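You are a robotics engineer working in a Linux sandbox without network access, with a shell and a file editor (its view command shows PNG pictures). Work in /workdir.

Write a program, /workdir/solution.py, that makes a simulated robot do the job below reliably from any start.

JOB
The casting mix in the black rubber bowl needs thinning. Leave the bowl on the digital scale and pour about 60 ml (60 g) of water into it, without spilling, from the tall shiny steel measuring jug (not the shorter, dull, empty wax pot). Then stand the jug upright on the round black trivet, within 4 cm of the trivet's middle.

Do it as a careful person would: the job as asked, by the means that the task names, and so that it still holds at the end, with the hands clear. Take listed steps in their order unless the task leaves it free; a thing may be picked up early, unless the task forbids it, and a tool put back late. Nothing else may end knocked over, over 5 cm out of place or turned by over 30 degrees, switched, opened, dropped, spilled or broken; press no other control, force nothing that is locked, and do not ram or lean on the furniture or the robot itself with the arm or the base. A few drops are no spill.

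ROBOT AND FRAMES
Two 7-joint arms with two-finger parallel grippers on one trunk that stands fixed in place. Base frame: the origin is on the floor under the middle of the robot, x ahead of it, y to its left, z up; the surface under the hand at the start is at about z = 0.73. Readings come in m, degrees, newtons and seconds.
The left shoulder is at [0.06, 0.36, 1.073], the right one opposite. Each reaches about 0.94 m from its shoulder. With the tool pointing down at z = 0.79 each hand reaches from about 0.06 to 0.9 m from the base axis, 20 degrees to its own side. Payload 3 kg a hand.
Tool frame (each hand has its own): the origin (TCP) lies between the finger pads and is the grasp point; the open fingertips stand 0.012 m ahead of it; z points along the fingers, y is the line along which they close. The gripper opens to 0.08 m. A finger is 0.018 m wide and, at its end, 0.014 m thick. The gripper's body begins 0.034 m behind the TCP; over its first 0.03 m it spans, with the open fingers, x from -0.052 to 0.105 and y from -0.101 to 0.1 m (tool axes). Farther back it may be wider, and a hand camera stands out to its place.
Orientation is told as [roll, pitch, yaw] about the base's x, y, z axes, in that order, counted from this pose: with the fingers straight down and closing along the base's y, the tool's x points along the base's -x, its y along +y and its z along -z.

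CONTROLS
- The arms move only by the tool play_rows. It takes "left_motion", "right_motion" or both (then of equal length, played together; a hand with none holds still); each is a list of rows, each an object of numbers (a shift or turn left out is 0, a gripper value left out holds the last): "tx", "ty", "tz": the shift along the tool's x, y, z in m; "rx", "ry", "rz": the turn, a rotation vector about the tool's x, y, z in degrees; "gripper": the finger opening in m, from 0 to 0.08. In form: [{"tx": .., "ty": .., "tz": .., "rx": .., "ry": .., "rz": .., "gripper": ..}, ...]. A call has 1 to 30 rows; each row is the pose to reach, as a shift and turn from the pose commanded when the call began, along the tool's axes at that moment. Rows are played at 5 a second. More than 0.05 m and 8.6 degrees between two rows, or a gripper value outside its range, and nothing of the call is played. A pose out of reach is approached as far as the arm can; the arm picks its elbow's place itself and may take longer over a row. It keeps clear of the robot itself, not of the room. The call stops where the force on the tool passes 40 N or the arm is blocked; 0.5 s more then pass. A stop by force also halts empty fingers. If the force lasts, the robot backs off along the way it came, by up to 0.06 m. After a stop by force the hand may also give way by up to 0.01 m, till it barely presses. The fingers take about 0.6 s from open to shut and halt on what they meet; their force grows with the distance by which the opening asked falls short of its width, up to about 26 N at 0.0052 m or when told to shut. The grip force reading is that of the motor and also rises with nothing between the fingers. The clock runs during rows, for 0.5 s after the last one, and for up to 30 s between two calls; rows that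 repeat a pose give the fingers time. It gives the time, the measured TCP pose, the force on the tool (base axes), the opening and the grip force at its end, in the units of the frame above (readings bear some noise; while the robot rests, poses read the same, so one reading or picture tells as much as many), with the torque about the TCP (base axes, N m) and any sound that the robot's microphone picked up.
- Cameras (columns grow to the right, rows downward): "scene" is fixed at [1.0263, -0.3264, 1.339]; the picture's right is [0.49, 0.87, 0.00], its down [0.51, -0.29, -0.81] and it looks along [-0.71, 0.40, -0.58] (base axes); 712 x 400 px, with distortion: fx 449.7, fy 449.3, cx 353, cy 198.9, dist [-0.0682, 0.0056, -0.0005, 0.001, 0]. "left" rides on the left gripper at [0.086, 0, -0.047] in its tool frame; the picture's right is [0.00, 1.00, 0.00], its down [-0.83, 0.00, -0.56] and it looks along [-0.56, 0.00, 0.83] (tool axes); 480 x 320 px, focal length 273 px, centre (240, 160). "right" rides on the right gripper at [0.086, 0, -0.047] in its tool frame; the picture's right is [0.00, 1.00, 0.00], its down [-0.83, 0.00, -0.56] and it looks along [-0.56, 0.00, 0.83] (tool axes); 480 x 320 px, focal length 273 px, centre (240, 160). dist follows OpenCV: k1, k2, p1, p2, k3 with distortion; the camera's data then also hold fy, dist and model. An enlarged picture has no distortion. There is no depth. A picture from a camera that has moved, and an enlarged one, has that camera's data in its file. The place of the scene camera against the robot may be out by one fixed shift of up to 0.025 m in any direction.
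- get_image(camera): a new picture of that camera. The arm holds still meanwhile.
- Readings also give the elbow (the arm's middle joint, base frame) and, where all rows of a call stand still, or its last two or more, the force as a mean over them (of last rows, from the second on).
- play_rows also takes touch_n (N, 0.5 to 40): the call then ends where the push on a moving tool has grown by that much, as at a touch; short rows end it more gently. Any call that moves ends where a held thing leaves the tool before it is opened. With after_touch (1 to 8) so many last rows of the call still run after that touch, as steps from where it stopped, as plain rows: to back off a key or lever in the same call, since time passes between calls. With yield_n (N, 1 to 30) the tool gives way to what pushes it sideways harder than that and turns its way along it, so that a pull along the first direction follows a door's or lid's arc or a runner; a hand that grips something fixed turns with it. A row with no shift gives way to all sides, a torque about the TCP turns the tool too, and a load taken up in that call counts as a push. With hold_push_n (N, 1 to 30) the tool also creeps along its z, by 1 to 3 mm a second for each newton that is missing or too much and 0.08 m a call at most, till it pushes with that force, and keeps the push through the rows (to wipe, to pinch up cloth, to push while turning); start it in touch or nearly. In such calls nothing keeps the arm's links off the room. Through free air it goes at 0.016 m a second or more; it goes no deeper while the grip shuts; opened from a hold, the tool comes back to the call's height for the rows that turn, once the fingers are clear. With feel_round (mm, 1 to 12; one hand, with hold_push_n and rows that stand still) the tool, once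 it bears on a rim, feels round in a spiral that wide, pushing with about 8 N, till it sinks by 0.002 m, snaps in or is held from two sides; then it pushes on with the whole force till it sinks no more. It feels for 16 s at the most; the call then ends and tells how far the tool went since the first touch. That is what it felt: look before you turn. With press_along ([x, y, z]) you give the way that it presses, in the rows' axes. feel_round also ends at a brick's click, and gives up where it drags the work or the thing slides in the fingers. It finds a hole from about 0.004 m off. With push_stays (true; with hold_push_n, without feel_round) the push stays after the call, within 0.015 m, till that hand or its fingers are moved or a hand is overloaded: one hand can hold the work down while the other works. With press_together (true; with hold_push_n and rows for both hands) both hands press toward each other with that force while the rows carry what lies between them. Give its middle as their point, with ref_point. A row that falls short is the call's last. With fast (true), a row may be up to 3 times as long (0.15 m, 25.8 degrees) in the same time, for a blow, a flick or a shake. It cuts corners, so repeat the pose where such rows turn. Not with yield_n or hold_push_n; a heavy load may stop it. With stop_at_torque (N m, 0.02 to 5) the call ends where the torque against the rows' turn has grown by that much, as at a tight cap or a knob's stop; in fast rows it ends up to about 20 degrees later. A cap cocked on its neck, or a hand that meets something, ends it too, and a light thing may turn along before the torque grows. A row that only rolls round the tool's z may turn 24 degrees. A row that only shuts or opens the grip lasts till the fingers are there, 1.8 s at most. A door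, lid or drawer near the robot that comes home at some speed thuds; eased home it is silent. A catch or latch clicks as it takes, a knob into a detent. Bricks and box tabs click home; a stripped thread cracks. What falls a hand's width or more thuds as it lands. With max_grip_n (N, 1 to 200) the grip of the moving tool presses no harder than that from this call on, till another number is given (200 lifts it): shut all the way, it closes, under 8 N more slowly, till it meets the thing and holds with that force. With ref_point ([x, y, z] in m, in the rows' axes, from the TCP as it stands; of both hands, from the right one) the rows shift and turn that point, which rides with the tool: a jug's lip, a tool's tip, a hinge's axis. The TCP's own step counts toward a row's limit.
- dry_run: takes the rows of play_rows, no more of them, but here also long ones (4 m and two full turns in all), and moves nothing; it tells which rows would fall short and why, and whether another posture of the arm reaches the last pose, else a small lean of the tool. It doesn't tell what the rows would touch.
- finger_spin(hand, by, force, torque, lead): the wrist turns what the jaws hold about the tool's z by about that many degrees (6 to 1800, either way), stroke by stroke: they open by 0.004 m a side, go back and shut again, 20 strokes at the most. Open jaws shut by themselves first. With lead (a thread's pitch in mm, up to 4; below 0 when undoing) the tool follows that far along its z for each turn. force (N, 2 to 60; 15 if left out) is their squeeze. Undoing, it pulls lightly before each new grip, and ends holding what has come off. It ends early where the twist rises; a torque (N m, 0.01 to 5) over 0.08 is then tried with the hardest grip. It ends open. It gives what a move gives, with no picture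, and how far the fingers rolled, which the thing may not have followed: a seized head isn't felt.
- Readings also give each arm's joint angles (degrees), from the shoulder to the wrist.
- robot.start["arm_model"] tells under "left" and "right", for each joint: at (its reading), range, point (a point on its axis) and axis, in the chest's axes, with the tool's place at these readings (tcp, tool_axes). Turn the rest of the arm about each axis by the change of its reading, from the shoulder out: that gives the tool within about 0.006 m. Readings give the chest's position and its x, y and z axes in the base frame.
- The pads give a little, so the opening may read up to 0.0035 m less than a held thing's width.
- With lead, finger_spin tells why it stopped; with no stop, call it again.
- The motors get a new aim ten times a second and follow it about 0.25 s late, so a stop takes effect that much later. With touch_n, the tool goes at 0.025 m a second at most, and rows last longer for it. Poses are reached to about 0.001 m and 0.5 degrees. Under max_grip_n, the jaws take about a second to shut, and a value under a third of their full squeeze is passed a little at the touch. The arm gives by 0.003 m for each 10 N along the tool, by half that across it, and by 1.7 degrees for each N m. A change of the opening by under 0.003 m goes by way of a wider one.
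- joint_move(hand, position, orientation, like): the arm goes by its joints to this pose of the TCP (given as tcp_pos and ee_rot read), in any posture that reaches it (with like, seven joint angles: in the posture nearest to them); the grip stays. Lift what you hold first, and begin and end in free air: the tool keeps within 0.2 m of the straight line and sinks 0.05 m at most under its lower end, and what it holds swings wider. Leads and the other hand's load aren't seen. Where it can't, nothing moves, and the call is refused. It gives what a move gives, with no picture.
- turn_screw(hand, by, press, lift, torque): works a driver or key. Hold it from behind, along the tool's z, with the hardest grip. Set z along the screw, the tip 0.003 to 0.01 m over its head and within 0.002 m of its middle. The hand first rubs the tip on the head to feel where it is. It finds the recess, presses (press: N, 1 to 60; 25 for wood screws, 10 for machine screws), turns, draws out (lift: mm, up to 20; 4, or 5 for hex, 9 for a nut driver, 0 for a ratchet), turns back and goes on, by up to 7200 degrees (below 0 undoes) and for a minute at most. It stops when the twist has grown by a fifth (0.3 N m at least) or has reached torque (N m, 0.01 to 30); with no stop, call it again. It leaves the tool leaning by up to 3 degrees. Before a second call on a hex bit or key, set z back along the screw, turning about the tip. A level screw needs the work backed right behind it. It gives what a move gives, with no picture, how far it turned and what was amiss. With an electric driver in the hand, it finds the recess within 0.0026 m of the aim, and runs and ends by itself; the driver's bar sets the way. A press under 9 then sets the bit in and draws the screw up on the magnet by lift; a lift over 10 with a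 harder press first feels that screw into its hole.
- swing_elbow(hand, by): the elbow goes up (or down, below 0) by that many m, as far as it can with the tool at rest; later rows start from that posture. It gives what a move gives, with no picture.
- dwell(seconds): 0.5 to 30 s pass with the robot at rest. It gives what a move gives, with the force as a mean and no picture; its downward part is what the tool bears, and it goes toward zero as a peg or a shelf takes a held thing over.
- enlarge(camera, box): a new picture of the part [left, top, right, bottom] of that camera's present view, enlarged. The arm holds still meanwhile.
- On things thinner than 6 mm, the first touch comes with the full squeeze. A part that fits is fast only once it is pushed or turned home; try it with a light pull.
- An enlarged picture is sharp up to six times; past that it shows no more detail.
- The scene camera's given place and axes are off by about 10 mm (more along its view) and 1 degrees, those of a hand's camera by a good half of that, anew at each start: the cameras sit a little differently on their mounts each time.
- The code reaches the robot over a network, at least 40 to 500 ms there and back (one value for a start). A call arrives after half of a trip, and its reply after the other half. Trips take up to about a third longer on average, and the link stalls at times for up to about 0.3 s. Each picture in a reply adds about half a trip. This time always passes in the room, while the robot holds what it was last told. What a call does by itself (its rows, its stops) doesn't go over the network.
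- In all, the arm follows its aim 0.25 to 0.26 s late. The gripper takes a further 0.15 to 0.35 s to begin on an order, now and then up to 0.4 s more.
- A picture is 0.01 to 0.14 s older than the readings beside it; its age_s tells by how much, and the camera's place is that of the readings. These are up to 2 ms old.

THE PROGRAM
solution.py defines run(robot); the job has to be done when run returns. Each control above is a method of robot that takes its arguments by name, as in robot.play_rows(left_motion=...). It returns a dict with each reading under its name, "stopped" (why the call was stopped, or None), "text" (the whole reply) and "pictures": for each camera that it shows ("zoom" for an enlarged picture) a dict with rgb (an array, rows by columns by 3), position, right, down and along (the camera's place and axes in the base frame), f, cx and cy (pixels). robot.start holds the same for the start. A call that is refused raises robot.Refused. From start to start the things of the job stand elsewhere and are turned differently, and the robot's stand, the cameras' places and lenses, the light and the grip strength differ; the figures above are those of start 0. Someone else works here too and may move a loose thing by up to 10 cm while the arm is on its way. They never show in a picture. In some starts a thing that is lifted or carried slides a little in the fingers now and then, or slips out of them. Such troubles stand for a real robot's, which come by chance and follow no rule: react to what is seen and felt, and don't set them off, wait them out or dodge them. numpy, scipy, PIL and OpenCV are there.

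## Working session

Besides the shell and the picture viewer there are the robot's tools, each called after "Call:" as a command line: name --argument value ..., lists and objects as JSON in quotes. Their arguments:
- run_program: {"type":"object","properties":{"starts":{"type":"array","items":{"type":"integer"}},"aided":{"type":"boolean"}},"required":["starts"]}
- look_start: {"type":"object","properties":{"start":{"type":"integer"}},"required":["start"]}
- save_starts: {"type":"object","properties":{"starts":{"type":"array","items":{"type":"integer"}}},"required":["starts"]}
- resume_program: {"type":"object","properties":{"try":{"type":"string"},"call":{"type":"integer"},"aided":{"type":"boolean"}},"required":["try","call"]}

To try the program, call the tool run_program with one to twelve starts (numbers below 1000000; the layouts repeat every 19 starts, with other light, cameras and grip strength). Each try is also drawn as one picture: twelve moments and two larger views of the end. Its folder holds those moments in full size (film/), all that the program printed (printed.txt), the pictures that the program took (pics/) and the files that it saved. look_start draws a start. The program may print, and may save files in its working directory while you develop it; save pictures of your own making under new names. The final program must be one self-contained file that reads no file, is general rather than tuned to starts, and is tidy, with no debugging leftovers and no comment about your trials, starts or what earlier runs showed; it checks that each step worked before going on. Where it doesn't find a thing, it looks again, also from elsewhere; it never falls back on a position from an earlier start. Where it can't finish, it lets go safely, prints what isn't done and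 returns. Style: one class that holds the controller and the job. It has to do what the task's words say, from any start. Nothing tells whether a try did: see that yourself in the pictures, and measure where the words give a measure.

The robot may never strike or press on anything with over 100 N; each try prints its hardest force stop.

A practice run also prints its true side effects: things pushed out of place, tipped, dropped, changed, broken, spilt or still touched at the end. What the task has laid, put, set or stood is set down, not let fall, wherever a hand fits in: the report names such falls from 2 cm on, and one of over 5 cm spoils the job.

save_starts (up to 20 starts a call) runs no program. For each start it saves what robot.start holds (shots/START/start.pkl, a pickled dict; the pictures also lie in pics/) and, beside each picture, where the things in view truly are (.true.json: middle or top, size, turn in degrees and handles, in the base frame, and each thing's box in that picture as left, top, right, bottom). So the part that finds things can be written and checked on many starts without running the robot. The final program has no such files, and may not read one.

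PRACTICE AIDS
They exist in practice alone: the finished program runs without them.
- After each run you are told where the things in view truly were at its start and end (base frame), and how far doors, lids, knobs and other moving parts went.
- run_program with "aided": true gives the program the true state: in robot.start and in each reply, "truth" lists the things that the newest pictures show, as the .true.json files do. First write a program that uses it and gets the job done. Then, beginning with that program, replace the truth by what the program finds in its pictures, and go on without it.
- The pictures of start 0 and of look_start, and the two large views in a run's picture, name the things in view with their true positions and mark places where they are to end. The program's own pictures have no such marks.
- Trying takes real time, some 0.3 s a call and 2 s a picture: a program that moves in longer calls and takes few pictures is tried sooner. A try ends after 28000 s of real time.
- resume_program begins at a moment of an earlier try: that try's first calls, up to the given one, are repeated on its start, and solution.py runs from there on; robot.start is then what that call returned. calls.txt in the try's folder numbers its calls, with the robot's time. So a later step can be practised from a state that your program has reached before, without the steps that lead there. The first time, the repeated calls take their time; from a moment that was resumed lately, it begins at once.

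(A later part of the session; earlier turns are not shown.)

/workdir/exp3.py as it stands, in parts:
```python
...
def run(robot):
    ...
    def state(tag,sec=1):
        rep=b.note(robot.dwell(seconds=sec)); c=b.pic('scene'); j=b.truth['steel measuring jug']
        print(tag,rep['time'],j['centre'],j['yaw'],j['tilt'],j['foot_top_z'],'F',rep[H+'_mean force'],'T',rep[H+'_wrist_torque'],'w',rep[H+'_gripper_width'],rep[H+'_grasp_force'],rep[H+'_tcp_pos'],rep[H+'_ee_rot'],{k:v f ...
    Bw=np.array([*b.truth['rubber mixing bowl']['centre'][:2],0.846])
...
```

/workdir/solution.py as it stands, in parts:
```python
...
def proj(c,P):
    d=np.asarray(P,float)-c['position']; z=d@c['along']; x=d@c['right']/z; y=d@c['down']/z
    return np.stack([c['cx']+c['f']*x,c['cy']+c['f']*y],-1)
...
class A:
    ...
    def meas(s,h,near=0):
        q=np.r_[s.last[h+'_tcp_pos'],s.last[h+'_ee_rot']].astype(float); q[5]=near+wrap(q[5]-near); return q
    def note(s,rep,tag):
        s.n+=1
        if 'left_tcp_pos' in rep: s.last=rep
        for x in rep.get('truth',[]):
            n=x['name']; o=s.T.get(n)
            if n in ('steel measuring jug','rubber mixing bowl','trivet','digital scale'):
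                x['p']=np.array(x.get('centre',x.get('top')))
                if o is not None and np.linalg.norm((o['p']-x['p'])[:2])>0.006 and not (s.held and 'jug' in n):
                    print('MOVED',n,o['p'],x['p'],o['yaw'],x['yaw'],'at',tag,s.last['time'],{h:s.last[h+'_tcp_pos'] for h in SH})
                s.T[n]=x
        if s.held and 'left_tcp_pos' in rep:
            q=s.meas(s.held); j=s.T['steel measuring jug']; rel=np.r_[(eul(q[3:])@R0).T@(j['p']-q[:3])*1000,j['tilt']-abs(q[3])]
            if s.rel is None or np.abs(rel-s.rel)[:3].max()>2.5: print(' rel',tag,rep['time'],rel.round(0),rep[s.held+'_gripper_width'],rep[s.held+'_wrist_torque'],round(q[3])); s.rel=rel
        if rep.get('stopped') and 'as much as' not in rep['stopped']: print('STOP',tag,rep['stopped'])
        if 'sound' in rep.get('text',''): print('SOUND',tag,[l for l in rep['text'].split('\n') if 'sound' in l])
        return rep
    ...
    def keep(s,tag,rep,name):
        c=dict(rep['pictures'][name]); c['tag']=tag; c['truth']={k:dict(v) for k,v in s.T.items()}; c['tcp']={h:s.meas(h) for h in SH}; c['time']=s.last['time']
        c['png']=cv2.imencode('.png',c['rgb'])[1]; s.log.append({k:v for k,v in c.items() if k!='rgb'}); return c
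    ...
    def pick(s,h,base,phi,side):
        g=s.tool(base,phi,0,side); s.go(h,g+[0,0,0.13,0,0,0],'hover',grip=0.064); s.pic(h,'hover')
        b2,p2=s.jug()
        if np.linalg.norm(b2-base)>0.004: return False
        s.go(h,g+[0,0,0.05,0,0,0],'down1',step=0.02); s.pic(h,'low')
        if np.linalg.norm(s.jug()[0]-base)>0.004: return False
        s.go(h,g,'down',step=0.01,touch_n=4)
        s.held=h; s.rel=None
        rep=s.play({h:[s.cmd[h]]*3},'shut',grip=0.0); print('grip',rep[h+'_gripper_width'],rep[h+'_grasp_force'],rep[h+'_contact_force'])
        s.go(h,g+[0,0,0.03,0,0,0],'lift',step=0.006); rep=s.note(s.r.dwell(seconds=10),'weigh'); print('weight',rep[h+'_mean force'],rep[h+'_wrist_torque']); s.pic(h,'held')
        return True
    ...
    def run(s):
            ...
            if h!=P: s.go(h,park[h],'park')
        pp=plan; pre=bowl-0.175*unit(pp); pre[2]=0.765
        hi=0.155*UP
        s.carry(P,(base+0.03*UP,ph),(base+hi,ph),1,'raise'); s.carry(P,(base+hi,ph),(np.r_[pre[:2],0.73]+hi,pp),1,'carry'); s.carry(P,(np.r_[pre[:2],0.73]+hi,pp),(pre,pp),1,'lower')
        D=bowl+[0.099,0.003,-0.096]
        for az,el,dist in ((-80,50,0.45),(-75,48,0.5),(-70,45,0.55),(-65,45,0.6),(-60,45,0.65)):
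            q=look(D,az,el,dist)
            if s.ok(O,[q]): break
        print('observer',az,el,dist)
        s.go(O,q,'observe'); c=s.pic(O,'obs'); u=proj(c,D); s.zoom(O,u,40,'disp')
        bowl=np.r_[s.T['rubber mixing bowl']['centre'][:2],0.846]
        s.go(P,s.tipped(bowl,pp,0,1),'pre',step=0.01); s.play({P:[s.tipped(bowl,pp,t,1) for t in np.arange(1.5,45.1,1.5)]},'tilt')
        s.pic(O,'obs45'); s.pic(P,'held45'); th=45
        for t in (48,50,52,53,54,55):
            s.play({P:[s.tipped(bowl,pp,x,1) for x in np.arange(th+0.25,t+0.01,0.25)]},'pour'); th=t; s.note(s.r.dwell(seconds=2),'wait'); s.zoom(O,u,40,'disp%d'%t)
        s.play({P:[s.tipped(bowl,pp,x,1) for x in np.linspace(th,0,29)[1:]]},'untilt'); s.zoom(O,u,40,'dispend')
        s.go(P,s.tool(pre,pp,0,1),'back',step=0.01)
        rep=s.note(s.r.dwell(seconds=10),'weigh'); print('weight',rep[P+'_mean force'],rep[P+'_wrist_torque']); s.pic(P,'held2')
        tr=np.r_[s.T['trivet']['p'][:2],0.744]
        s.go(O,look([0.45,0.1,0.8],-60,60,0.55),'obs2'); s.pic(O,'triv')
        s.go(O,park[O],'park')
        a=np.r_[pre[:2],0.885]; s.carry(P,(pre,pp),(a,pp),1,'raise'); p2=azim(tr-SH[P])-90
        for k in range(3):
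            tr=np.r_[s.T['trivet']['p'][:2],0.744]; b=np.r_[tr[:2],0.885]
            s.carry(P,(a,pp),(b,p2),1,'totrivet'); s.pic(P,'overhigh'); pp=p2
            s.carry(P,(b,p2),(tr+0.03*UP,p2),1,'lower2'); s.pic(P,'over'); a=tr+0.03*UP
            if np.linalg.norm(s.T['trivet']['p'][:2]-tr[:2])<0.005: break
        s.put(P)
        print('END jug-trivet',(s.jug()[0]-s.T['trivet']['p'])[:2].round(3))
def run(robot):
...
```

View /workdir/v/a.png

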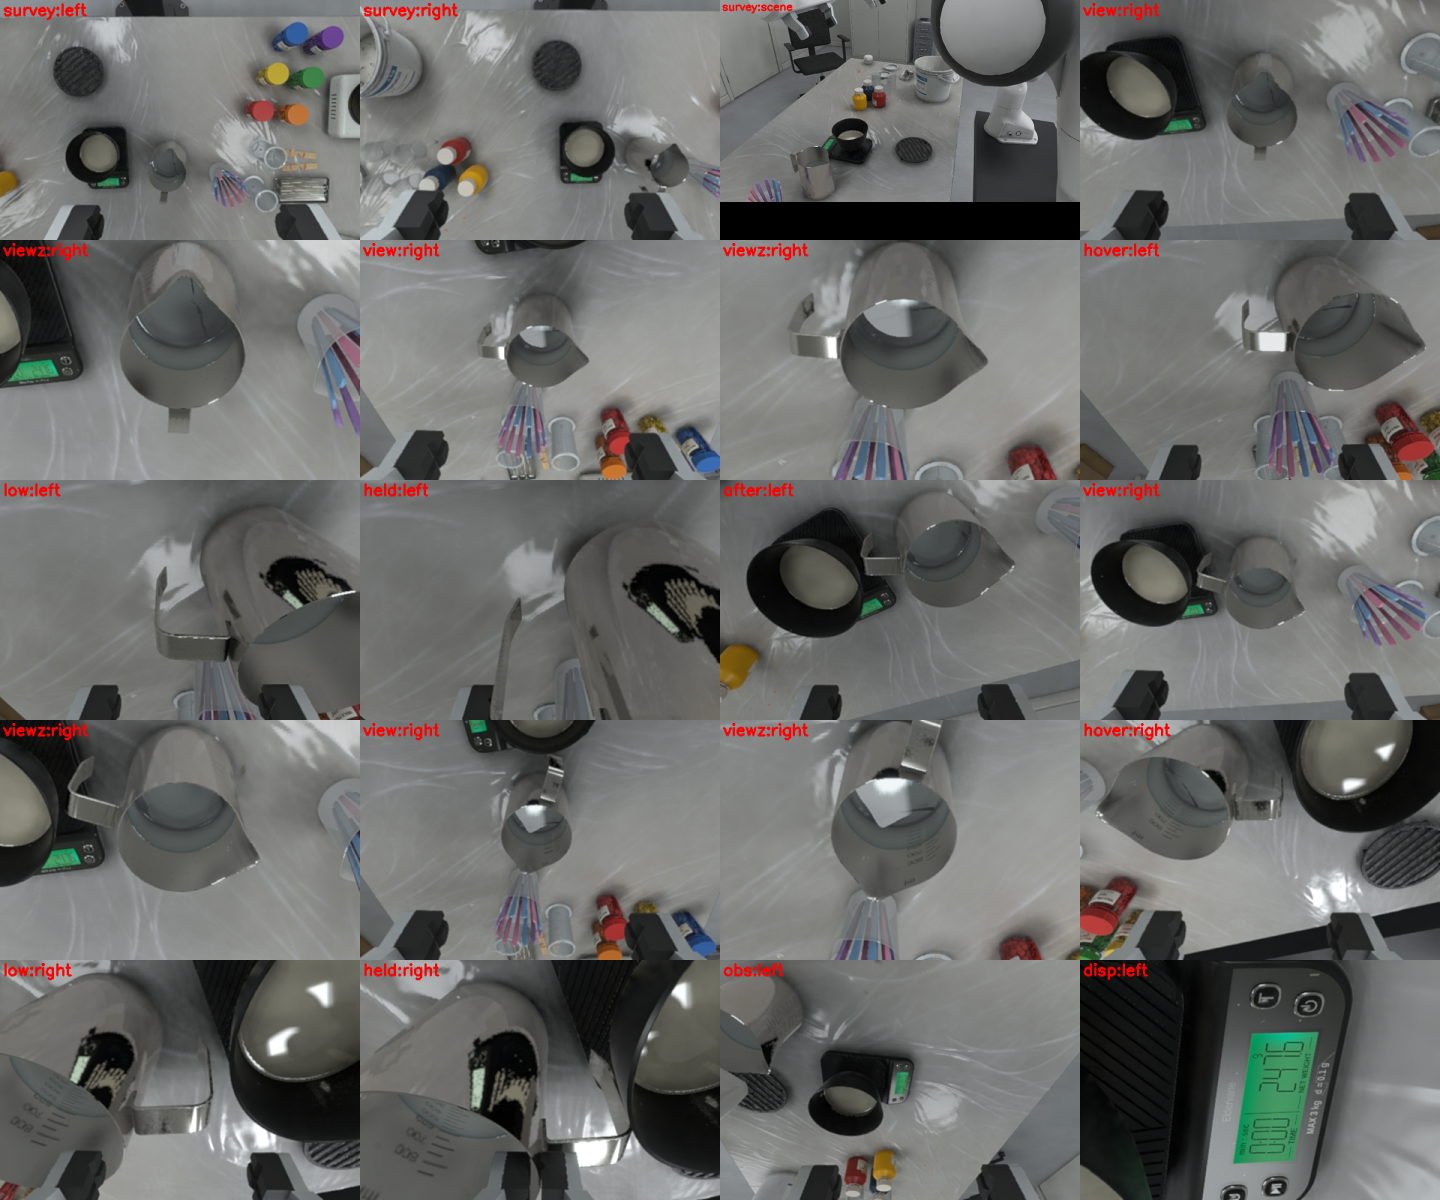

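```bash
cd /workdir; mkdir -p src; cat > src/head.py <<'EOF'
"""Pour 60 g of water from the steel jug into the bowl on the scale, then stand the jug on the trivet.

Poses are [x, y, z, roll, pitch, yaw] in the base frame (m, degrees), with the yaw unwrapped so that
it also tells which way round the wrist turns. A jug pose is [x, y, z, heading]: the middle of its
foot and the direction of its spout.
"""
from collections import namedtuple

import cv2
import numpy as np
from scipy.optimize import least_squares
from scipy.spatial.transform import Rotation

WANTED_G = 60.0
TABLE_Z = 0.73

# Sizes of the things (m).
JUG_HEIGHT, JUG_RIM_R, JUG_FOOT_R, JUG_TIP_R = 0.138, 0.0465, 0.054, 0.0645
BOWL_R, BOWL_Z = 0.066, TABLE_Z + 0.116
TRIVET_R, TRIVET_Z = 0.049, TABLE_Z + 0.014
DISPLAY_Z = TABLE_Z + 0.020

UP = np.array([0.0, 0.0, 1.0])
TOOL_DOWN = np.diag([-1.0, 1.0, -1.0])
CAMERA_AT = np.array([0.086, 0.0, -0.047])
CAMERA_DIP = 55.67
HANDS = {"left": 1, "right": -1}
REACH = 0.76
CARRY_LIFT = 0.025
HOVER = 0.13

# A hold from above, closing along a radius of the jug: where on the jug (bearing from the handle,
# radius, height), which way round the hand is (side), the opening to come down with, the width held.
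Hold = namedtuple("Hold", "bearing radius height side opening width")


def handle_hold(side):
    """One finger inside the rear wall, one behind the handle's bar: takes the jug's tipping moment."""
    return Hold(0.0, 0.067, 0.110, side, 0.062, 0.047)


def rim_hold(bearing, side):
    """A pinch of the wall, good for shifting the jug where its handle can't be got at."""
    return Hold(bearing, 0.047, 0.116, side, 0.026, 0.004)


def turn(roll, pitch, yaw):
    return Rotation.from_euler("xyz", [roll, pitch, yaw], degrees=True).as_matrix()


def heading(degrees):
    angle = np.radians(degrees)
    return np.stack([np.cos(angle), np.sin(angle), np.zeros_like(angle)], -1)


def bearing_of(vector):
    return float(np.degrees(np.arctan2(vector[1], vector[0])))


def wrap(degrees):
    return (degrees + 180.0) % 360.0 - 180.0


def apart(a, b):
    return float(np.hypot(a[0] - b[0], a[1] - b[1]))


def raised(pose, height):
    return np.r_[pose[:2], pose[2] + height, pose[3:]]


def between(a, b, step, angle):
    """Poses from a (left out) to b, at most step metres and angle degrees apart."""
    a, b = np.asarray(a, float), np.asarray(b, float)
    count = int(max(1, np.ceil(np.linalg.norm((b - a)[:3]) / step), np.ceil(np.linalg.norm((b - a)[3:]) / angle)))
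    return [a + (b - a) * k / count for k in range(1, count + 1)]


class Setback(Exception):
    """A step went wrong in a way that a fresh look and a fresh hold can mend."""


class GiveUp(Exception):
    """The job can't be finished safely."""


EOF
cat > src/motion.py <<'EOF'
class ThinTheMix:
    def __init__(self, robot):
        self.robot = robot
        self.state = robot.start
        self.aim = {hand: self.measured(hand, 0.0) for hand in HANDS}
        chest = np.array(robot.start["chest position"], float)
        self.shoulder, self.yaw_middle, self.yaw_span = {}, {}, {}
        for hand in HANDS:
            model = robot.start["arm_model"][hand]
            self.shoulder[hand] = chest + model["point"][0]
            low, high = model["range"][6]
            self.yaw_middle[hand] = np.sign(model["axis"][6][2]) * (low + high) / 2
            self.yaw_span[hand] = (high - low) / 2
        self.mount = {hand: np.zeros(6) for hand in HANDS}
        self.bowl = self.trivet = self.display = self.jug = None
        self.clutter = np.zeros((0, 2))
        self.pourer, self.watcher = "right", "left"
        self.holder = self.hold = None
        self.weight = None
        self.first_reading = None
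        self.poured = 0.0
        self.pour_done = self.jug_placed = False

    # ------------------------------------------------------------------ moving the arms

    def measured(self, hand, yaw_near):
        pose = np.r_[self.state[hand + "_tcp_pos"], self.state[hand + "_ee_rot"]].astype(float)
        pose[5] = yaw_near + wrap(pose[5] - yaw_near)
        return pose

    def rows(self, hand, poses, grip=None):
        origin = self.aim[hand]
        axes = turn(*origin[3:]) @ TOOL_DOWN
        rows = []
        for pose in poses:
            shift = axes.T @ (pose[:3] - origin[:3])
            spin = Rotation.from_matrix(axes.T @ turn(*pose[3:]) @ TOOL_DOWN).as_rotvec(degrees=True)
            row = dict(zip(("tx", "ty", "tz", "rx", "ry", "rz"), map(float, [*shift, *spin])))
            if grip is not None:
                row["gripper"] = float(grip)
            rows.append(row)
        return rows

    def play(self, paths, grip=None, **options):
        """Plays a list of poses for each hand named; tells whether all of them got to their ends."""
        count = max(len(path) for path in paths.values())
        paths = {hand: list(path) + [path[-1]] * (count - len(path)) for hand, path in paths.items()}
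        size = int(np.ceil(count / np.ceil(count / 24)))
        for first in range(0, count, size):
            parts = {hand: path[first:first + size] for hand, path in paths.items()}
            motions = {hand + "_motion": self.rows(hand, part, grip) for hand, part in parts.items()}
            self.state = self.robot.play_rows(**motions, **options)
            arrived = not self.state["stopped"]
            for hand, part in parts.items():
                here = self.measured(hand, part[len(part) // 2][5])
                miss = here - part[-1]
                short = np.linalg.norm(miss[:3]) > 0.006 or np.abs(miss[3:]).max() > 2.5
                self.aim[hand] = here if short or self.state["stopped"] else part[-1]
                arrived = arrived and not short
            if not arrived:
                return False
        return True

    def move(self, hand, pose, step=0.04, angle=7.0, **options):
        return self.play({hand: between(self.aim[hand], pose, step, angle)}, **options)

    def set_grip(self, hand, opening):
        self.play({hand: [self.aim[hand]] * 4}, grip=opening)
        return self.state[hand + "_gripper_width"]

    def reaches(self, hand, poses):
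        path, last = [], self.aim[hand]
        for pose in poses:
            path += between(last, pose, 2.0, 120.0)
            last = pose
        try:
            reply = self.robot.dry_run(**{hand + "_motion": self.rows(hand, path)})
        except self.robot.Refused:
            return False
        return "fall short" not in reply["text"]

    def wrist_room(self, hand, pose):
        """Degrees by which a downward tool at this pose stays inside the last joint's range."""
        return self.yaw_span[hand] - abs(pose[5] - bearing_of(pose[:3] - self.shoulder[hand]) - self.yaw_middle[hand])

    def at_ease(self, hand, pose):
        return self.wrist_room(hand, pose) > 12 and 0.3 < apart(pose, self.shoulder[hand]) < REACH

    def load(self, hand, seconds):
        """The weight (N) that the hand bears."""
        self.state = self.robot.dwell(seconds=seconds)
        return -self.state[hand + "_mean force"][2]

    @staticmethod
    def viewpoint(target, bearing, dip, distance):
        """The tool pose whose camera looks at the target along this bearing, dip degrees below level."""
        angles = np.array([0.0, dip - CAMERA_DIP, bearing])
        along = turn(0, dip, bearing)[:, 0]
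        return np.r_[target[:3] - distance * along - turn(*angles) @ TOOL_DOWN @ CAMERA_AT, angles]

    def park(self, hand):
        pose = np.r_[self.shoulder[hand] + [0.36, 0.16 * HANDS[hand], 0.11], 0.0, 0.0, 0.0]
        if np.abs(self.aim[hand] - pose).max() > 0.02:
            self.move(hand, pose)

    # ------------------------------------------------------------------ planning the jug's way

    @staticmethod
    def tool_pose(jug, hold, tilt=0.0):
        point = hold.radius * heading(180.0 + hold.bearing) + hold.height * UP
        yaw = jug[3] + hold.bearing + 90.0 * hold.side
        return np.r_[jug[:3] + turn(0, tilt, jug[3]) @ point, hold.side * tilt, 0.0, yaw]

    def wound(self, hand, jug, hold):
        """The same jug pose, its heading wound to where the wrist can follow."""
        options = [jug + [0, 0, 0, 360.0 * k] for k in range(-2, 3)]
        return max(options, key=lambda option: self.wrist_room(hand, self.tool_pose(option, hold)))

    def room_for(self, points, radius):
        """How far discs round these points stay from the bowl and the clutter."""
        room = np.linalg.norm(points[:, :2] - self.bowl[:2], axis=1) - BOWL_R
        if len(self.clutter):
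            room = np.minimum(room, np.linalg.norm(points[:, None, :2] - self.clutter, axis=2).min(1))
        return room - radius

    def clearance(self, jugs):
        """How far the jug at these poses, close over the table, stays from all that stands there."""
        jugs = np.atleast_2d(jugs)
        ahead = heading(jugs[:, 3])
        parts = ((0.0, JUG_FOOT_R), (0.045, 0.018), (-0.072, 0.014), (-0.096, 0.014))
        room = np.min([self.room_for(jugs[:, :3] + reach * ahead, radius) for reach, radius in parts], axis=0)
        local = (jugs[:, :3] - self.bowl) @ turn(0, 0, bearing_of(self.display - self.bowl))
        off_scale = np.linalg.norm(np.maximum(np.abs(local[:, :2] - [0.027, 0.0]) - [0.095, 0.063], 0), axis=1)
        return np.minimum(room, off_scale - JUG_FOOT_R)

    def route(self, hand, hold, start, goal):
        """The best way for the jug, straight or by one point in between, as (cost, corner poses)."""
        routes = [[start, goal]]
        middle = (start + goal) / 2
        for dx in np.arange(-0.12, 0.121, 0.04):
            for dy in np.arange(-0.16, 0.161, 0.04):
                x, y = middle[0] + dx, middle[1] + dy
                if x > min(start[0], goal[0]) - 0.045:
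                    routes.append([start, np.r_[x, y, start[2:]], np.r_[x, y, goal[2:]], goal])
                    routes.append([start, np.r_[x, y, middle[2:]], goal])
        needed = min(0.008, self.clearance([start, goal]).min() - 0.002)
        best = (np.inf, None)
        for corners in routes:
            legs = list(zip(corners, corners[1:]))
            cost = sum(apart(a, b) for a, b in legs) + 0.02 * len(legs)
            if cost >= best[0]:
                continue
            path = np.array([start] + [pose for a, b in legs for pose in between(a, b, 0.015, 10.0)])
            room = self.clearance(path).min()
            over_trivet = np.mean(np.linalg.norm(path[:, :2] - self.trivet[:2], axis=1) < TRIVET_R + JUG_FOOT_R)
            cost += 12.0 * max(0.0, 0.03 - room) + 0.3 * over_trivet
            if room >= needed and cost < best[0] and all(self.at_ease(hand, self.tool_pose(p, hold)) for p in path[::2]):
                best = (cost, corners)
        return best

    def pour_pose(self, facing, tilt):
        """The jug pose at this tilt: the spout comes in over the bowl as the body swings clear of its rim."""
        stages = [0, 20, 40, 50, 75]
        back = np.interp(tilt, stages, [0.092, 0.056, 0.027, 0.021, 0.018])
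        over = np.interp(tilt, stages, [0.050, 0.062, 0.058, 0.050, 0.034])
        tip = self.bowl - back * heading(facing) + over * UP
        return np.r_[tip - turn(0, tilt, facing) @ [JUG_TIP_R, 0.0, JUG_HEIGHT], facing]

    def pouring_place(self):
        """Where the jug waits, upright, before it tips: beside the bowl, with the hand free to roll over."""
        hold = handle_hold(-HANDS[self.pourer])
        outward = bearing_of(self.bowl - self.shoulder[self.pourer])
        places = []
        for swing in (70, 55, 85, 40):
            facing = outward + swing * HANDS[self.pourer]
            place = np.r_[self.bowl[:2] - 0.17 * heading(facing)[:2], TABLE_Z + CARRY_LIFT, facing]
            places.append(self.wound(self.pourer, place, hold))
        for place in places:
            if self.clearance(place)[0] > 0.008 and self.at_ease(self.pourer, self.tool_pose(place, hold)):
                return place
        raise GiveUp("there is no room to pour beside the bowl")

    def can_hold(self, hand, jug, hold):
        pose = self.tool_pose(jug, hold)
        finger = jug[:3] + (hold.radius + hold.opening / 2 + 0.008) * heading(jug[3] + 180.0 + hold.bearing)
        return self.at_ease(hand, pose) and self.room_for(finger[None], 0.013)[0] > 0.0

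    def staging_plan(self, hand, hold):
        """Where this hand could put the jug down so that the pouring hand gets its handle, as (cost, goal)."""
        start = self.wound(hand, self.jug, hold)
        best = (np.inf, None)
        if not self.can_hold(hand, start, hold):
            return best
        final_hold = handle_hold(-HANDS[self.pourer])
        place = self.pouring_place()
        goals = []
        for share in (0.0, 0.3, 0.6, 1.0):
            for spin in np.arange(-180, 181, 20):
                goal = np.r_[start[:2] + share * (place[:2] - start[:2]), TABLE_Z, start[3] + spin]
                later = self.wound(self.pourer, goal, final_hold)
                pose = self.tool_pose(later, final_hold)
                if (self.wrist_room(self.pourer, pose) > 30 and apart(pose, self.shoulder[self.pourer]) < REACH - 0.025
                        and self.at_ease(hand, self.tool_pose(goal, hold)) and self.clearance(goal)[0] > 0.018
                        and apart(goal, self.trivet) > TRIVET_R + JUG_FOOT_R + 0.008):
                    goals.append((apart(start, goal) + 0.002 * abs(spin), goal))
        for effort, goal in sorted(goals, key=lambda entry: entry[0])[:4]:
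            cost = effort + self.route(hand, hold, start, goal)[0]
            if cost < best[0]:
                best = (cost, goal)
        return best

    def plan_hold(self):
        """(hand, hold, goal): the pouring hold if that can be had (goal None), else a hold to shift the jug by."""
        hold = handle_hold(-HANDS[self.pourer])
        start = self.wound(self.pourer, self.jug, hold)
        if self.can_hold(self.pourer, start, hold):
            goal = self.trivet_place(start[3]) if self.pour_done else self.pouring_place()
            if self.route(self.pourer, hold, start, goal)[1] is not None:
                return self.pourer, hold, None
        for holds in ([handle_hold(side) for side in (1, -1)],
                      [rim_hold(bearing, side) for bearing in (60, -60, 110, -110) for side in (1, -1)]):
            plans = [(*self.staging_plan(hand, hold), hand, hold) for hand in HANDS for hold in holds]
            cost, goal, hand, hold = min(plans, key=lambda plan: plan[0] + 0.1 * (plan[2] != self.pourer))
            if goal is not None:
                return hand, hold, goal
        raise GiveUp("no hand can get hold of the jug where it stands")

    def trivet_place(self, facing):
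        """The jug pose over the trivet that needs least turning from this heading."""
        hold = handle_hold(-HANDS[self.pourer])
        options = [np.r_[self.trivet[:2], TRIVET_Z + 0.016, facing + spin] for spin in sorted(range(-180, 181, 15), key=abs)]
        options = [jug for jug in options if self.at_ease(self.pourer, self.tool_pose(jug, hold))]
        if not options:
            raise GiveUp("the trivet is out of reach")
        return max(options, key=lambda jug: min(self.clearance(jug)[0], 0.02))

EOF
cat > src/aided_tail.py <<'EOF'
import pickle
class Spy:
    """logs truth"""
    def __init__(s,robot):
        s.r=robot; s.start=robot.start; s.Refused=robot.Refused; s.T={}; s.log=[]; s.tag='start'; s.job=None; s.rel=None; s.last=robot.start; s.note(robot.start,'start')
    def __getattr__(s,name):
        def call(**k):
            rep=getattr(s.r,name)(**k); s.note(rep,name)
            for n,c in rep.get('pictures',{}).items():
                d={a:b for a,b in c.items() if a!='rgb'}; d.update(png=cv2.imencode('.png',c['rgb'])[1],tag=s.tag+':'+k.get('camera',n),zoom=n=='zoom',truth={a:dict(b) for a,b in s.T.items() if 'p' in b},time=s.last['time'],tcp={h:np.r_[s.last[h+'_tcp_pos'],s.last[h+'_ee_rot']] for h in HANDS}); s.log.append(d)
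            return rep
        return call
    def note(s,rep,tag):
        if 'left_tcp_pos' in rep: s.last=rep
        held=s.job and s.job.holder; tag=s.tag+'/'+tag
        for x in rep.get('truth',[]):
            n=x['name']; o=s.T.get(n)
            if n in ('steel measuring jug','rubber mixing bowl','trivet','digital scale'):
                x['p']=np.array(x.get('centre',x.get('top')))
                if o is not None and np.linalg.norm((o['p']-x['p'])[:2])>0.006 and not (held and 'jug' in n):
                    print('MOVED',n,o['p'],x['p'],o['yaw'],x['yaw'],'at',tag,s.last['time'],{h:s.last[h+'_tcp_pos'] for h in HANDS})
                s.T[n]=x
            elif 'stick' in n or 'lid' in n or 'cap' in n: s.T[n+str(np.round(x['centre'],2))]=x
        if held and 'left_tcp_pos' in rep and 'steel measuring jug' in s.T:
            q=np.r_[rep[held+'_tcp_pos'],rep[held+'_ee_rot']]; j=s.T['steel measuring jug']; rel=np.r_[(turn(*q[3:])@TOOL_DOWN).T@(j['p']-q[:3])*1000,j['tilt']-abs(q[3]),wrap(j['yaw']-q[5]+90)%180-90]
            if s.rel is None or np.abs(rel-s.rel)[:3].max()>2.5: print(' rel',tag,rep['time'],rel.round(0),'w',rep[held+'_gripper_width'],'F',rep[held+'_contact_force'][2],'T',rep[held+'_wrist_torque'],'roll',round(q[3]),'z',q[2]); s.rel=rel
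        else:
            if not held: s.rel=None
        if rep.get('stopped') and 'as much as' not in rep['stopped']: print('STOP',tag,rep['stopped'])
        if 'sound' in rep.get('text','') or 'hear' in rep.get('text',''): print('SOUND',tag,[l for l in rep['text'].split('\n') if 'sound' in l or 'hear' in l])
EOF
cat > src/aided_job.py <<'EOF'
def proj(c,P):
    d=np.asarray(P,float)-c['position']; z=d@c['along']
    return np.stack([c['cx']+c['f']*(d@c['right'])/z,c['cy']+c['f']*(d@c['down'])/z],-1)
class Aided(ThinTheMix):
    def tag(s,t): s.robot.tag=t
    def pic(s,h,t):
        s.tag(t); c=s.robot.get_image(camera=h)['pictures'][h]; s.upd(); return c
    def upd(s):
        T=s.robot.T
        s.bowl=np.r_[T['rubber mixing bowl']['p'][:2],BOWL_Z]; s.trivet=np.r_[T['trivet']['p'][:2],TRIVET_Z]; s.display=s.bowl+[0.099,0.003,-0.096]
        s.clutter=np.array([x['centre'][:2] for x in T.values() if 'p' not in x]).reshape(-1,2)
    def truejug(s):
        j=s.robot.T['steel measuring jug']; return np.r_[j['centre'][:2]-0.0125*heading(j['yaw'])[:2],j['foot_top_z'][0],j['yaw']+180]
    def views(s,h):
        s.park([o for o in HANDS if o!=h][0])
        for d in (-45,45):
            j=s.truejug(); az=bearing_of(j[:3]-s.shoulder[h])
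            for e in (72,60,50):
                q=s.viewpoint(j[:3]+JUG_HEIGHT*UP,az+d,e,0.27)
                if s.reaches(h,[q]): break
            s.tag('toview'); s.move(h,q); s.pic(h,'view')
        s.jug=s.truejug()
    def pick(s,h,hold):
        jug=s.wound(h,s.jug,hold); g=s.tool_pose(jug,hold)
        for hi,t in ((HOVER,'hover'),(0.055,'low')):
            s.tag('to'+t)
            if not s.move(h,raised(g,hi),grip=hold.opening): raise Setback('no hover')
            s.pic(h,t)
            if apart(s.truejug(),jug)>0.004: raise Setback('moved')
        s.tag('down')
        if not s.move(h,g,step=0.01,touch_n=3): raise Setback('blocked')
        s.holder,s.hold,s.jug=h,hold,jug; s.tag('shut')
        w=s.set_grip(h,max(0,hold.width-0.009)); print('grip',w,s.state[h+'_grasp_force'])
        s.carry([jug,raised(jug,CARRY_LIFT)],'lift',0.006); print('weight',s.load(h,3),s.state[h+'_wrist_torque']); s.pic(h,'held')
    def carry(s,corners,t,step=0.012):
        s.tag(t)
        for a,b in zip(corners,corners[1:]):
            ok=s.play({s.holder:[s.tool_pose(p,s.hold) for p in between(a,b,step,5)]})
            if not ok or s.state[s.holder+'_contact_force'][2]>-5: raise Setback('carry '+t)
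            s.jug=b
    def goto(s,goal,t):
        c,r=s.route(s.holder,s.hold,s.jug,goal); print('route',round(c,2),np.round(r,2).tolist() if r else r); s.carry(r,t)
    def put(s):
        h=s.holder; s.tag('put'); s.move(h,raised(s.aim[h],-0.04),step=0.004,touch_n=6); print('put at',s.state[h+'_tcp_pos'][2],s.state[h+'_contact_force']); s.free()
    def free(s):
        for h in HANDS:
            if s.holder==h: s.holder=None; s.tag('open'); s.set_grip(h,s.hold.opening)
            if s.aim[h][2]<0.96: s.move(h,np.r_[s.aim[h][:2],0.98,s.aim[h][3:]],step=0.02); s.pic(h,'after')
    def tilt(s,f,a,b,st,t):
        s.tag(t)
        if not s.play({s.pourer:[s.tool_pose(s.pour_pose(f,x[3]),s.hold,x[3]) for x in between([0,0,0,a],[0,0,0,b],1,st)]}): raise GiveUp('tilt')
    def pour(s):
        P,O=s.pourer,s.watcher; place=s.pouring_place(); s.goto(place,'carry'); f=place[3]; D=s.display
        for az,el,dist in ((-80,55,0.42),(-80,50,0.45),(-75,48,0.5),(-70,45,0.55),(-65,45,0.6),(-60,45,0.65)):
            q=s.viewpoint(D,az,el,dist)
            if s.reaches(O,[q]): break
        print('observer',az,el,dist,'facing',round(f)); s.tag('observe')
        s.move(O,q); c=s.pic(O,'obs'); u=proj(c,D); box=[int(u[0]-40),int(u[1]-27),int(u[0]+40),int(u[1]+27)]
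        def disp(t): s.tag(t); s.robot.enlarge(camera=O,box=box)
        disp('disp0'); s.carry([place,s.pour_pose(f,0)],'pre',0.008)
        for a in (0,15,30): s.tilt(f,a,a+15,1.0,'tilt')
        s.pic(O,'obs45'); s.pic(P,'held45'); th=45
        for t in (48,50,51.3,52.5,53.4,54.3):
            s.tilt(f,th,t,0.25,'pour'); th=t; s.load(P,2); disp('disp%.1f'%t)
        s.tilt(f,th,40,1.5,'untilt'); s.tilt(f,40,0,2,'untilt'); s.pour_done=True; disp('dispend')
        s.carry([s.pour_pose(f,0),place],'back',0.008); s.pic(P,'held2')
    def run(s):
        s.tag('tosurvey')
        s.play({h:between(s.aim[h],s.viewpoint(np.array([0.542,0.17*g,0.868]),0,85,0.484),0.04,7) for h,g in HANDS.items()})
        s.pic('left','survey'); s.pic('right','survey')
        for attempt in range(7):
            try:
                s.views(s.pourer); h,hold,goal=s.plan_hold()
                if goal is not None:
                    print('stage',h,hold,goal.round(2))
                    if h!=s.pourer: s.views(h)
                s.pick(h,hold)
                if goal is not None:
                    s.goto(raised(goal,CARRY_LIFT),'stage'); s.put(); continue
                if not s.pour_done:
                    s.pour()
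                    s.move(s.watcher,s.viewpoint(np.array([0.45,0.1,0.8]),-60,60,0.55)); s.pic(s.watcher,'triv'); s.park(s.watcher)
                for k in range(3):
                    g=s.trivet_place(s.jug[3]); s.carry([s.jug,np.r_[s.jug[:2],g[2],s.jug[3]]],'raise'); s.goto(g,'totrivet'); s.pic(h,'over')
                    if apart(g,s.trivet)<0.005: break
                s.put(); print('END jug-trivet',(s.truejug()[:3]-s.trivet).round(3)); return
            except Setback as e:
                print('SETBACK',e); s.free()
def run(robot):
    spy=Spy(robot); a=Aided(spy); spy.job=a
    try: a.run()
    finally: pickle.dump(spy.log,open('log.pkl','wb'))
EOF
cat src/head.py src/motion.py src/aided_tail.py src/aided_job.py > solution.py
cat > t_plan.py <<'EOF'
import pickle,json,time,numpy as np
exec(open('solution.py').read())
class R: pass
for i in range(19):
    r=R(); r.start=pickle.load(open(f'shots/{i}/start.pkl','rb')); s=ThinTheMix(r); T={}
    for c in ('scene','left','right'):
        for t in json.load(open(f'shots/{i}/pics/000_{c}.true.json'))['things']: T.setdefault(t['name'],t)
    s.bowl=np.r_[T['rubber mixing bowl']['centre'][:2],BOWL_Z]; s.trivet=np.r_[T['trivet']['top']]; s.display=s.bowl+[0.099,0.003,-0.096]
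    ring=heading(np.arange(0,360,30.))[:,:2]
    s.clutter=np.vstack([s.bowl[:2]+p+r_*ring for p,r_ in (((0.077,0.339),0.045),((-0.113,0.434),0.028),((-0.208,0.469),0.028),((-0.308,0.514),0.028),((0.102,-0.311),0.03),((0.017,-0.361),0.03))])
    j=T['steel measuring jug']; s.jug=np.r_[j['centre'][:2]-0.0125*heading(j['yaw'])[:2],0.73,j['yaw']+180]
    t0=time.time(); h,hold,goal=s.plan_hold(); pl=s.pouring_place()
    rt=s.route(h,hold,s.wound(h,s.jug,hold),pl if goal is None else goal)
    tp=s.trivet_place(pl[3]); r2=s.route('right',handle_hold(1),pl,tp)
    print(i,h,hold.bearing,hold.side,None if goal is None else goal.round(2),round(rt[0],2),len(rt[1]),pl.round(2),s.clearance(pl).round(3),round(r2[0],2),len(r2[1]),round(time.time()-t0,2))
EOF
python3 t_plan.py
```

```text
0 right 0.0 1 None 0.11 2 [ 5.200e-01 -2.000e-02  7.600e-01 -5.007e+01] [0.026] 0.43 3 0.04
1 right 0.0 1 None 0.34 4 [ 5.100e-01  2.000e-02  7.600e-01 -4.573e+01] [0.024] 0.48 2 0.13
2 right 0.0 1 None 0.2 2 [ 5.100e-01  2.000e-02  7.600e-01 -4.574e+01] [0.024] 0.46 2 0.06
3 left 0.0 1 [  0.56   0.19   0.73 -37.  ] 0.02 2 [  0.61   0.07   0.76 -45.39] [0.024] 0.46 2 0.09
4 left 0.0 1 [ 6.60e-01  1.30e-01  7.30e-01 -3.08e+02] 0.16 3 [  0.5    0.06   0.76 -41.69] [0.023] 0.48 3 0.16
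5 right 0.0 -1 [ 0.49 -0.14  0.73 93.  ] 0.08 2 [ 5.700e-01 -2.000e-02  7.600e-01 -5.156e+01] [0.027] 0.44 2 0.12
6 right 0.0 1 None 0.26 2 [ 5.200e-01 -2.000e-02  7.600e-01 -5.006e+01] [0.026] 0.41 2 0.04
7 right 0.0 1 None 0.22 2 [ 5.60e-01  2.00e-02  7.60e-01 -4.75e+01] [0.025] 0.46 3 0.06
8 right 0.0 1 None 0.27 2 [ 5.60e-01  2.00e-02  7.60e-01 -4.75e+01] [0.025] 0.46 2 0.07
9 right 0.0 1 None 0.16 2 [  0.56   0.06   0.76 -43.67] [0.024] 0.49 2 0.06
10 right 0.0 1 None 0.21 3 [  0.61   0.07   0.76 -45.38] [0.024] 0.43 2 0.06
11 left 0.0 1 [ 6.5e-01  5.0e-02  7.3e-01 -6.4e+01] 0.05 2 [ 6.300e-01 -2.000e-02  7.600e-01 -5.286e+01] [0.027] 0.42 2 0.09
12 right 0.0 1 None 0.12 2 [ 6.300e-01 -2.000e-02  7.600e-01 -5.286e+01] [0.027] 0.41 2 0.04
13 right 0.0 1 None 0.16 2 [ 5.700e-01 -2.000e-02  7.600e-01 -5.157e+01] [0.027] 0.43 2 0.05
14 right 0.0 1 None 0.21 2 [ 5.700e-01 -2.000e-02  7.600e-01 -5.158e+01] [0.027] 0.51 3 0.06
15 right 0.0 1 None 0.27 2 [  0.5    0.06   0.76 -41.69] [0.023] 0.47 2 0.06
16 right 0.0 1 None 0.11 2 [ 5.200e-01 -2.000e-02  7.600e-01 -5.008e+01] [0.026] 0.41 2 0.04
17 right 0.0 1 None 0.31 2 [  0.56   0.06   0.76 -43.66] [0.024] 0.45 3 0.07
18 right 0.0 1 None 0.27 2 [ 5.200e-01 -2.000e-02  7.600e-01 -5.006e+01] [0.026] 0.45 2 0.06
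```

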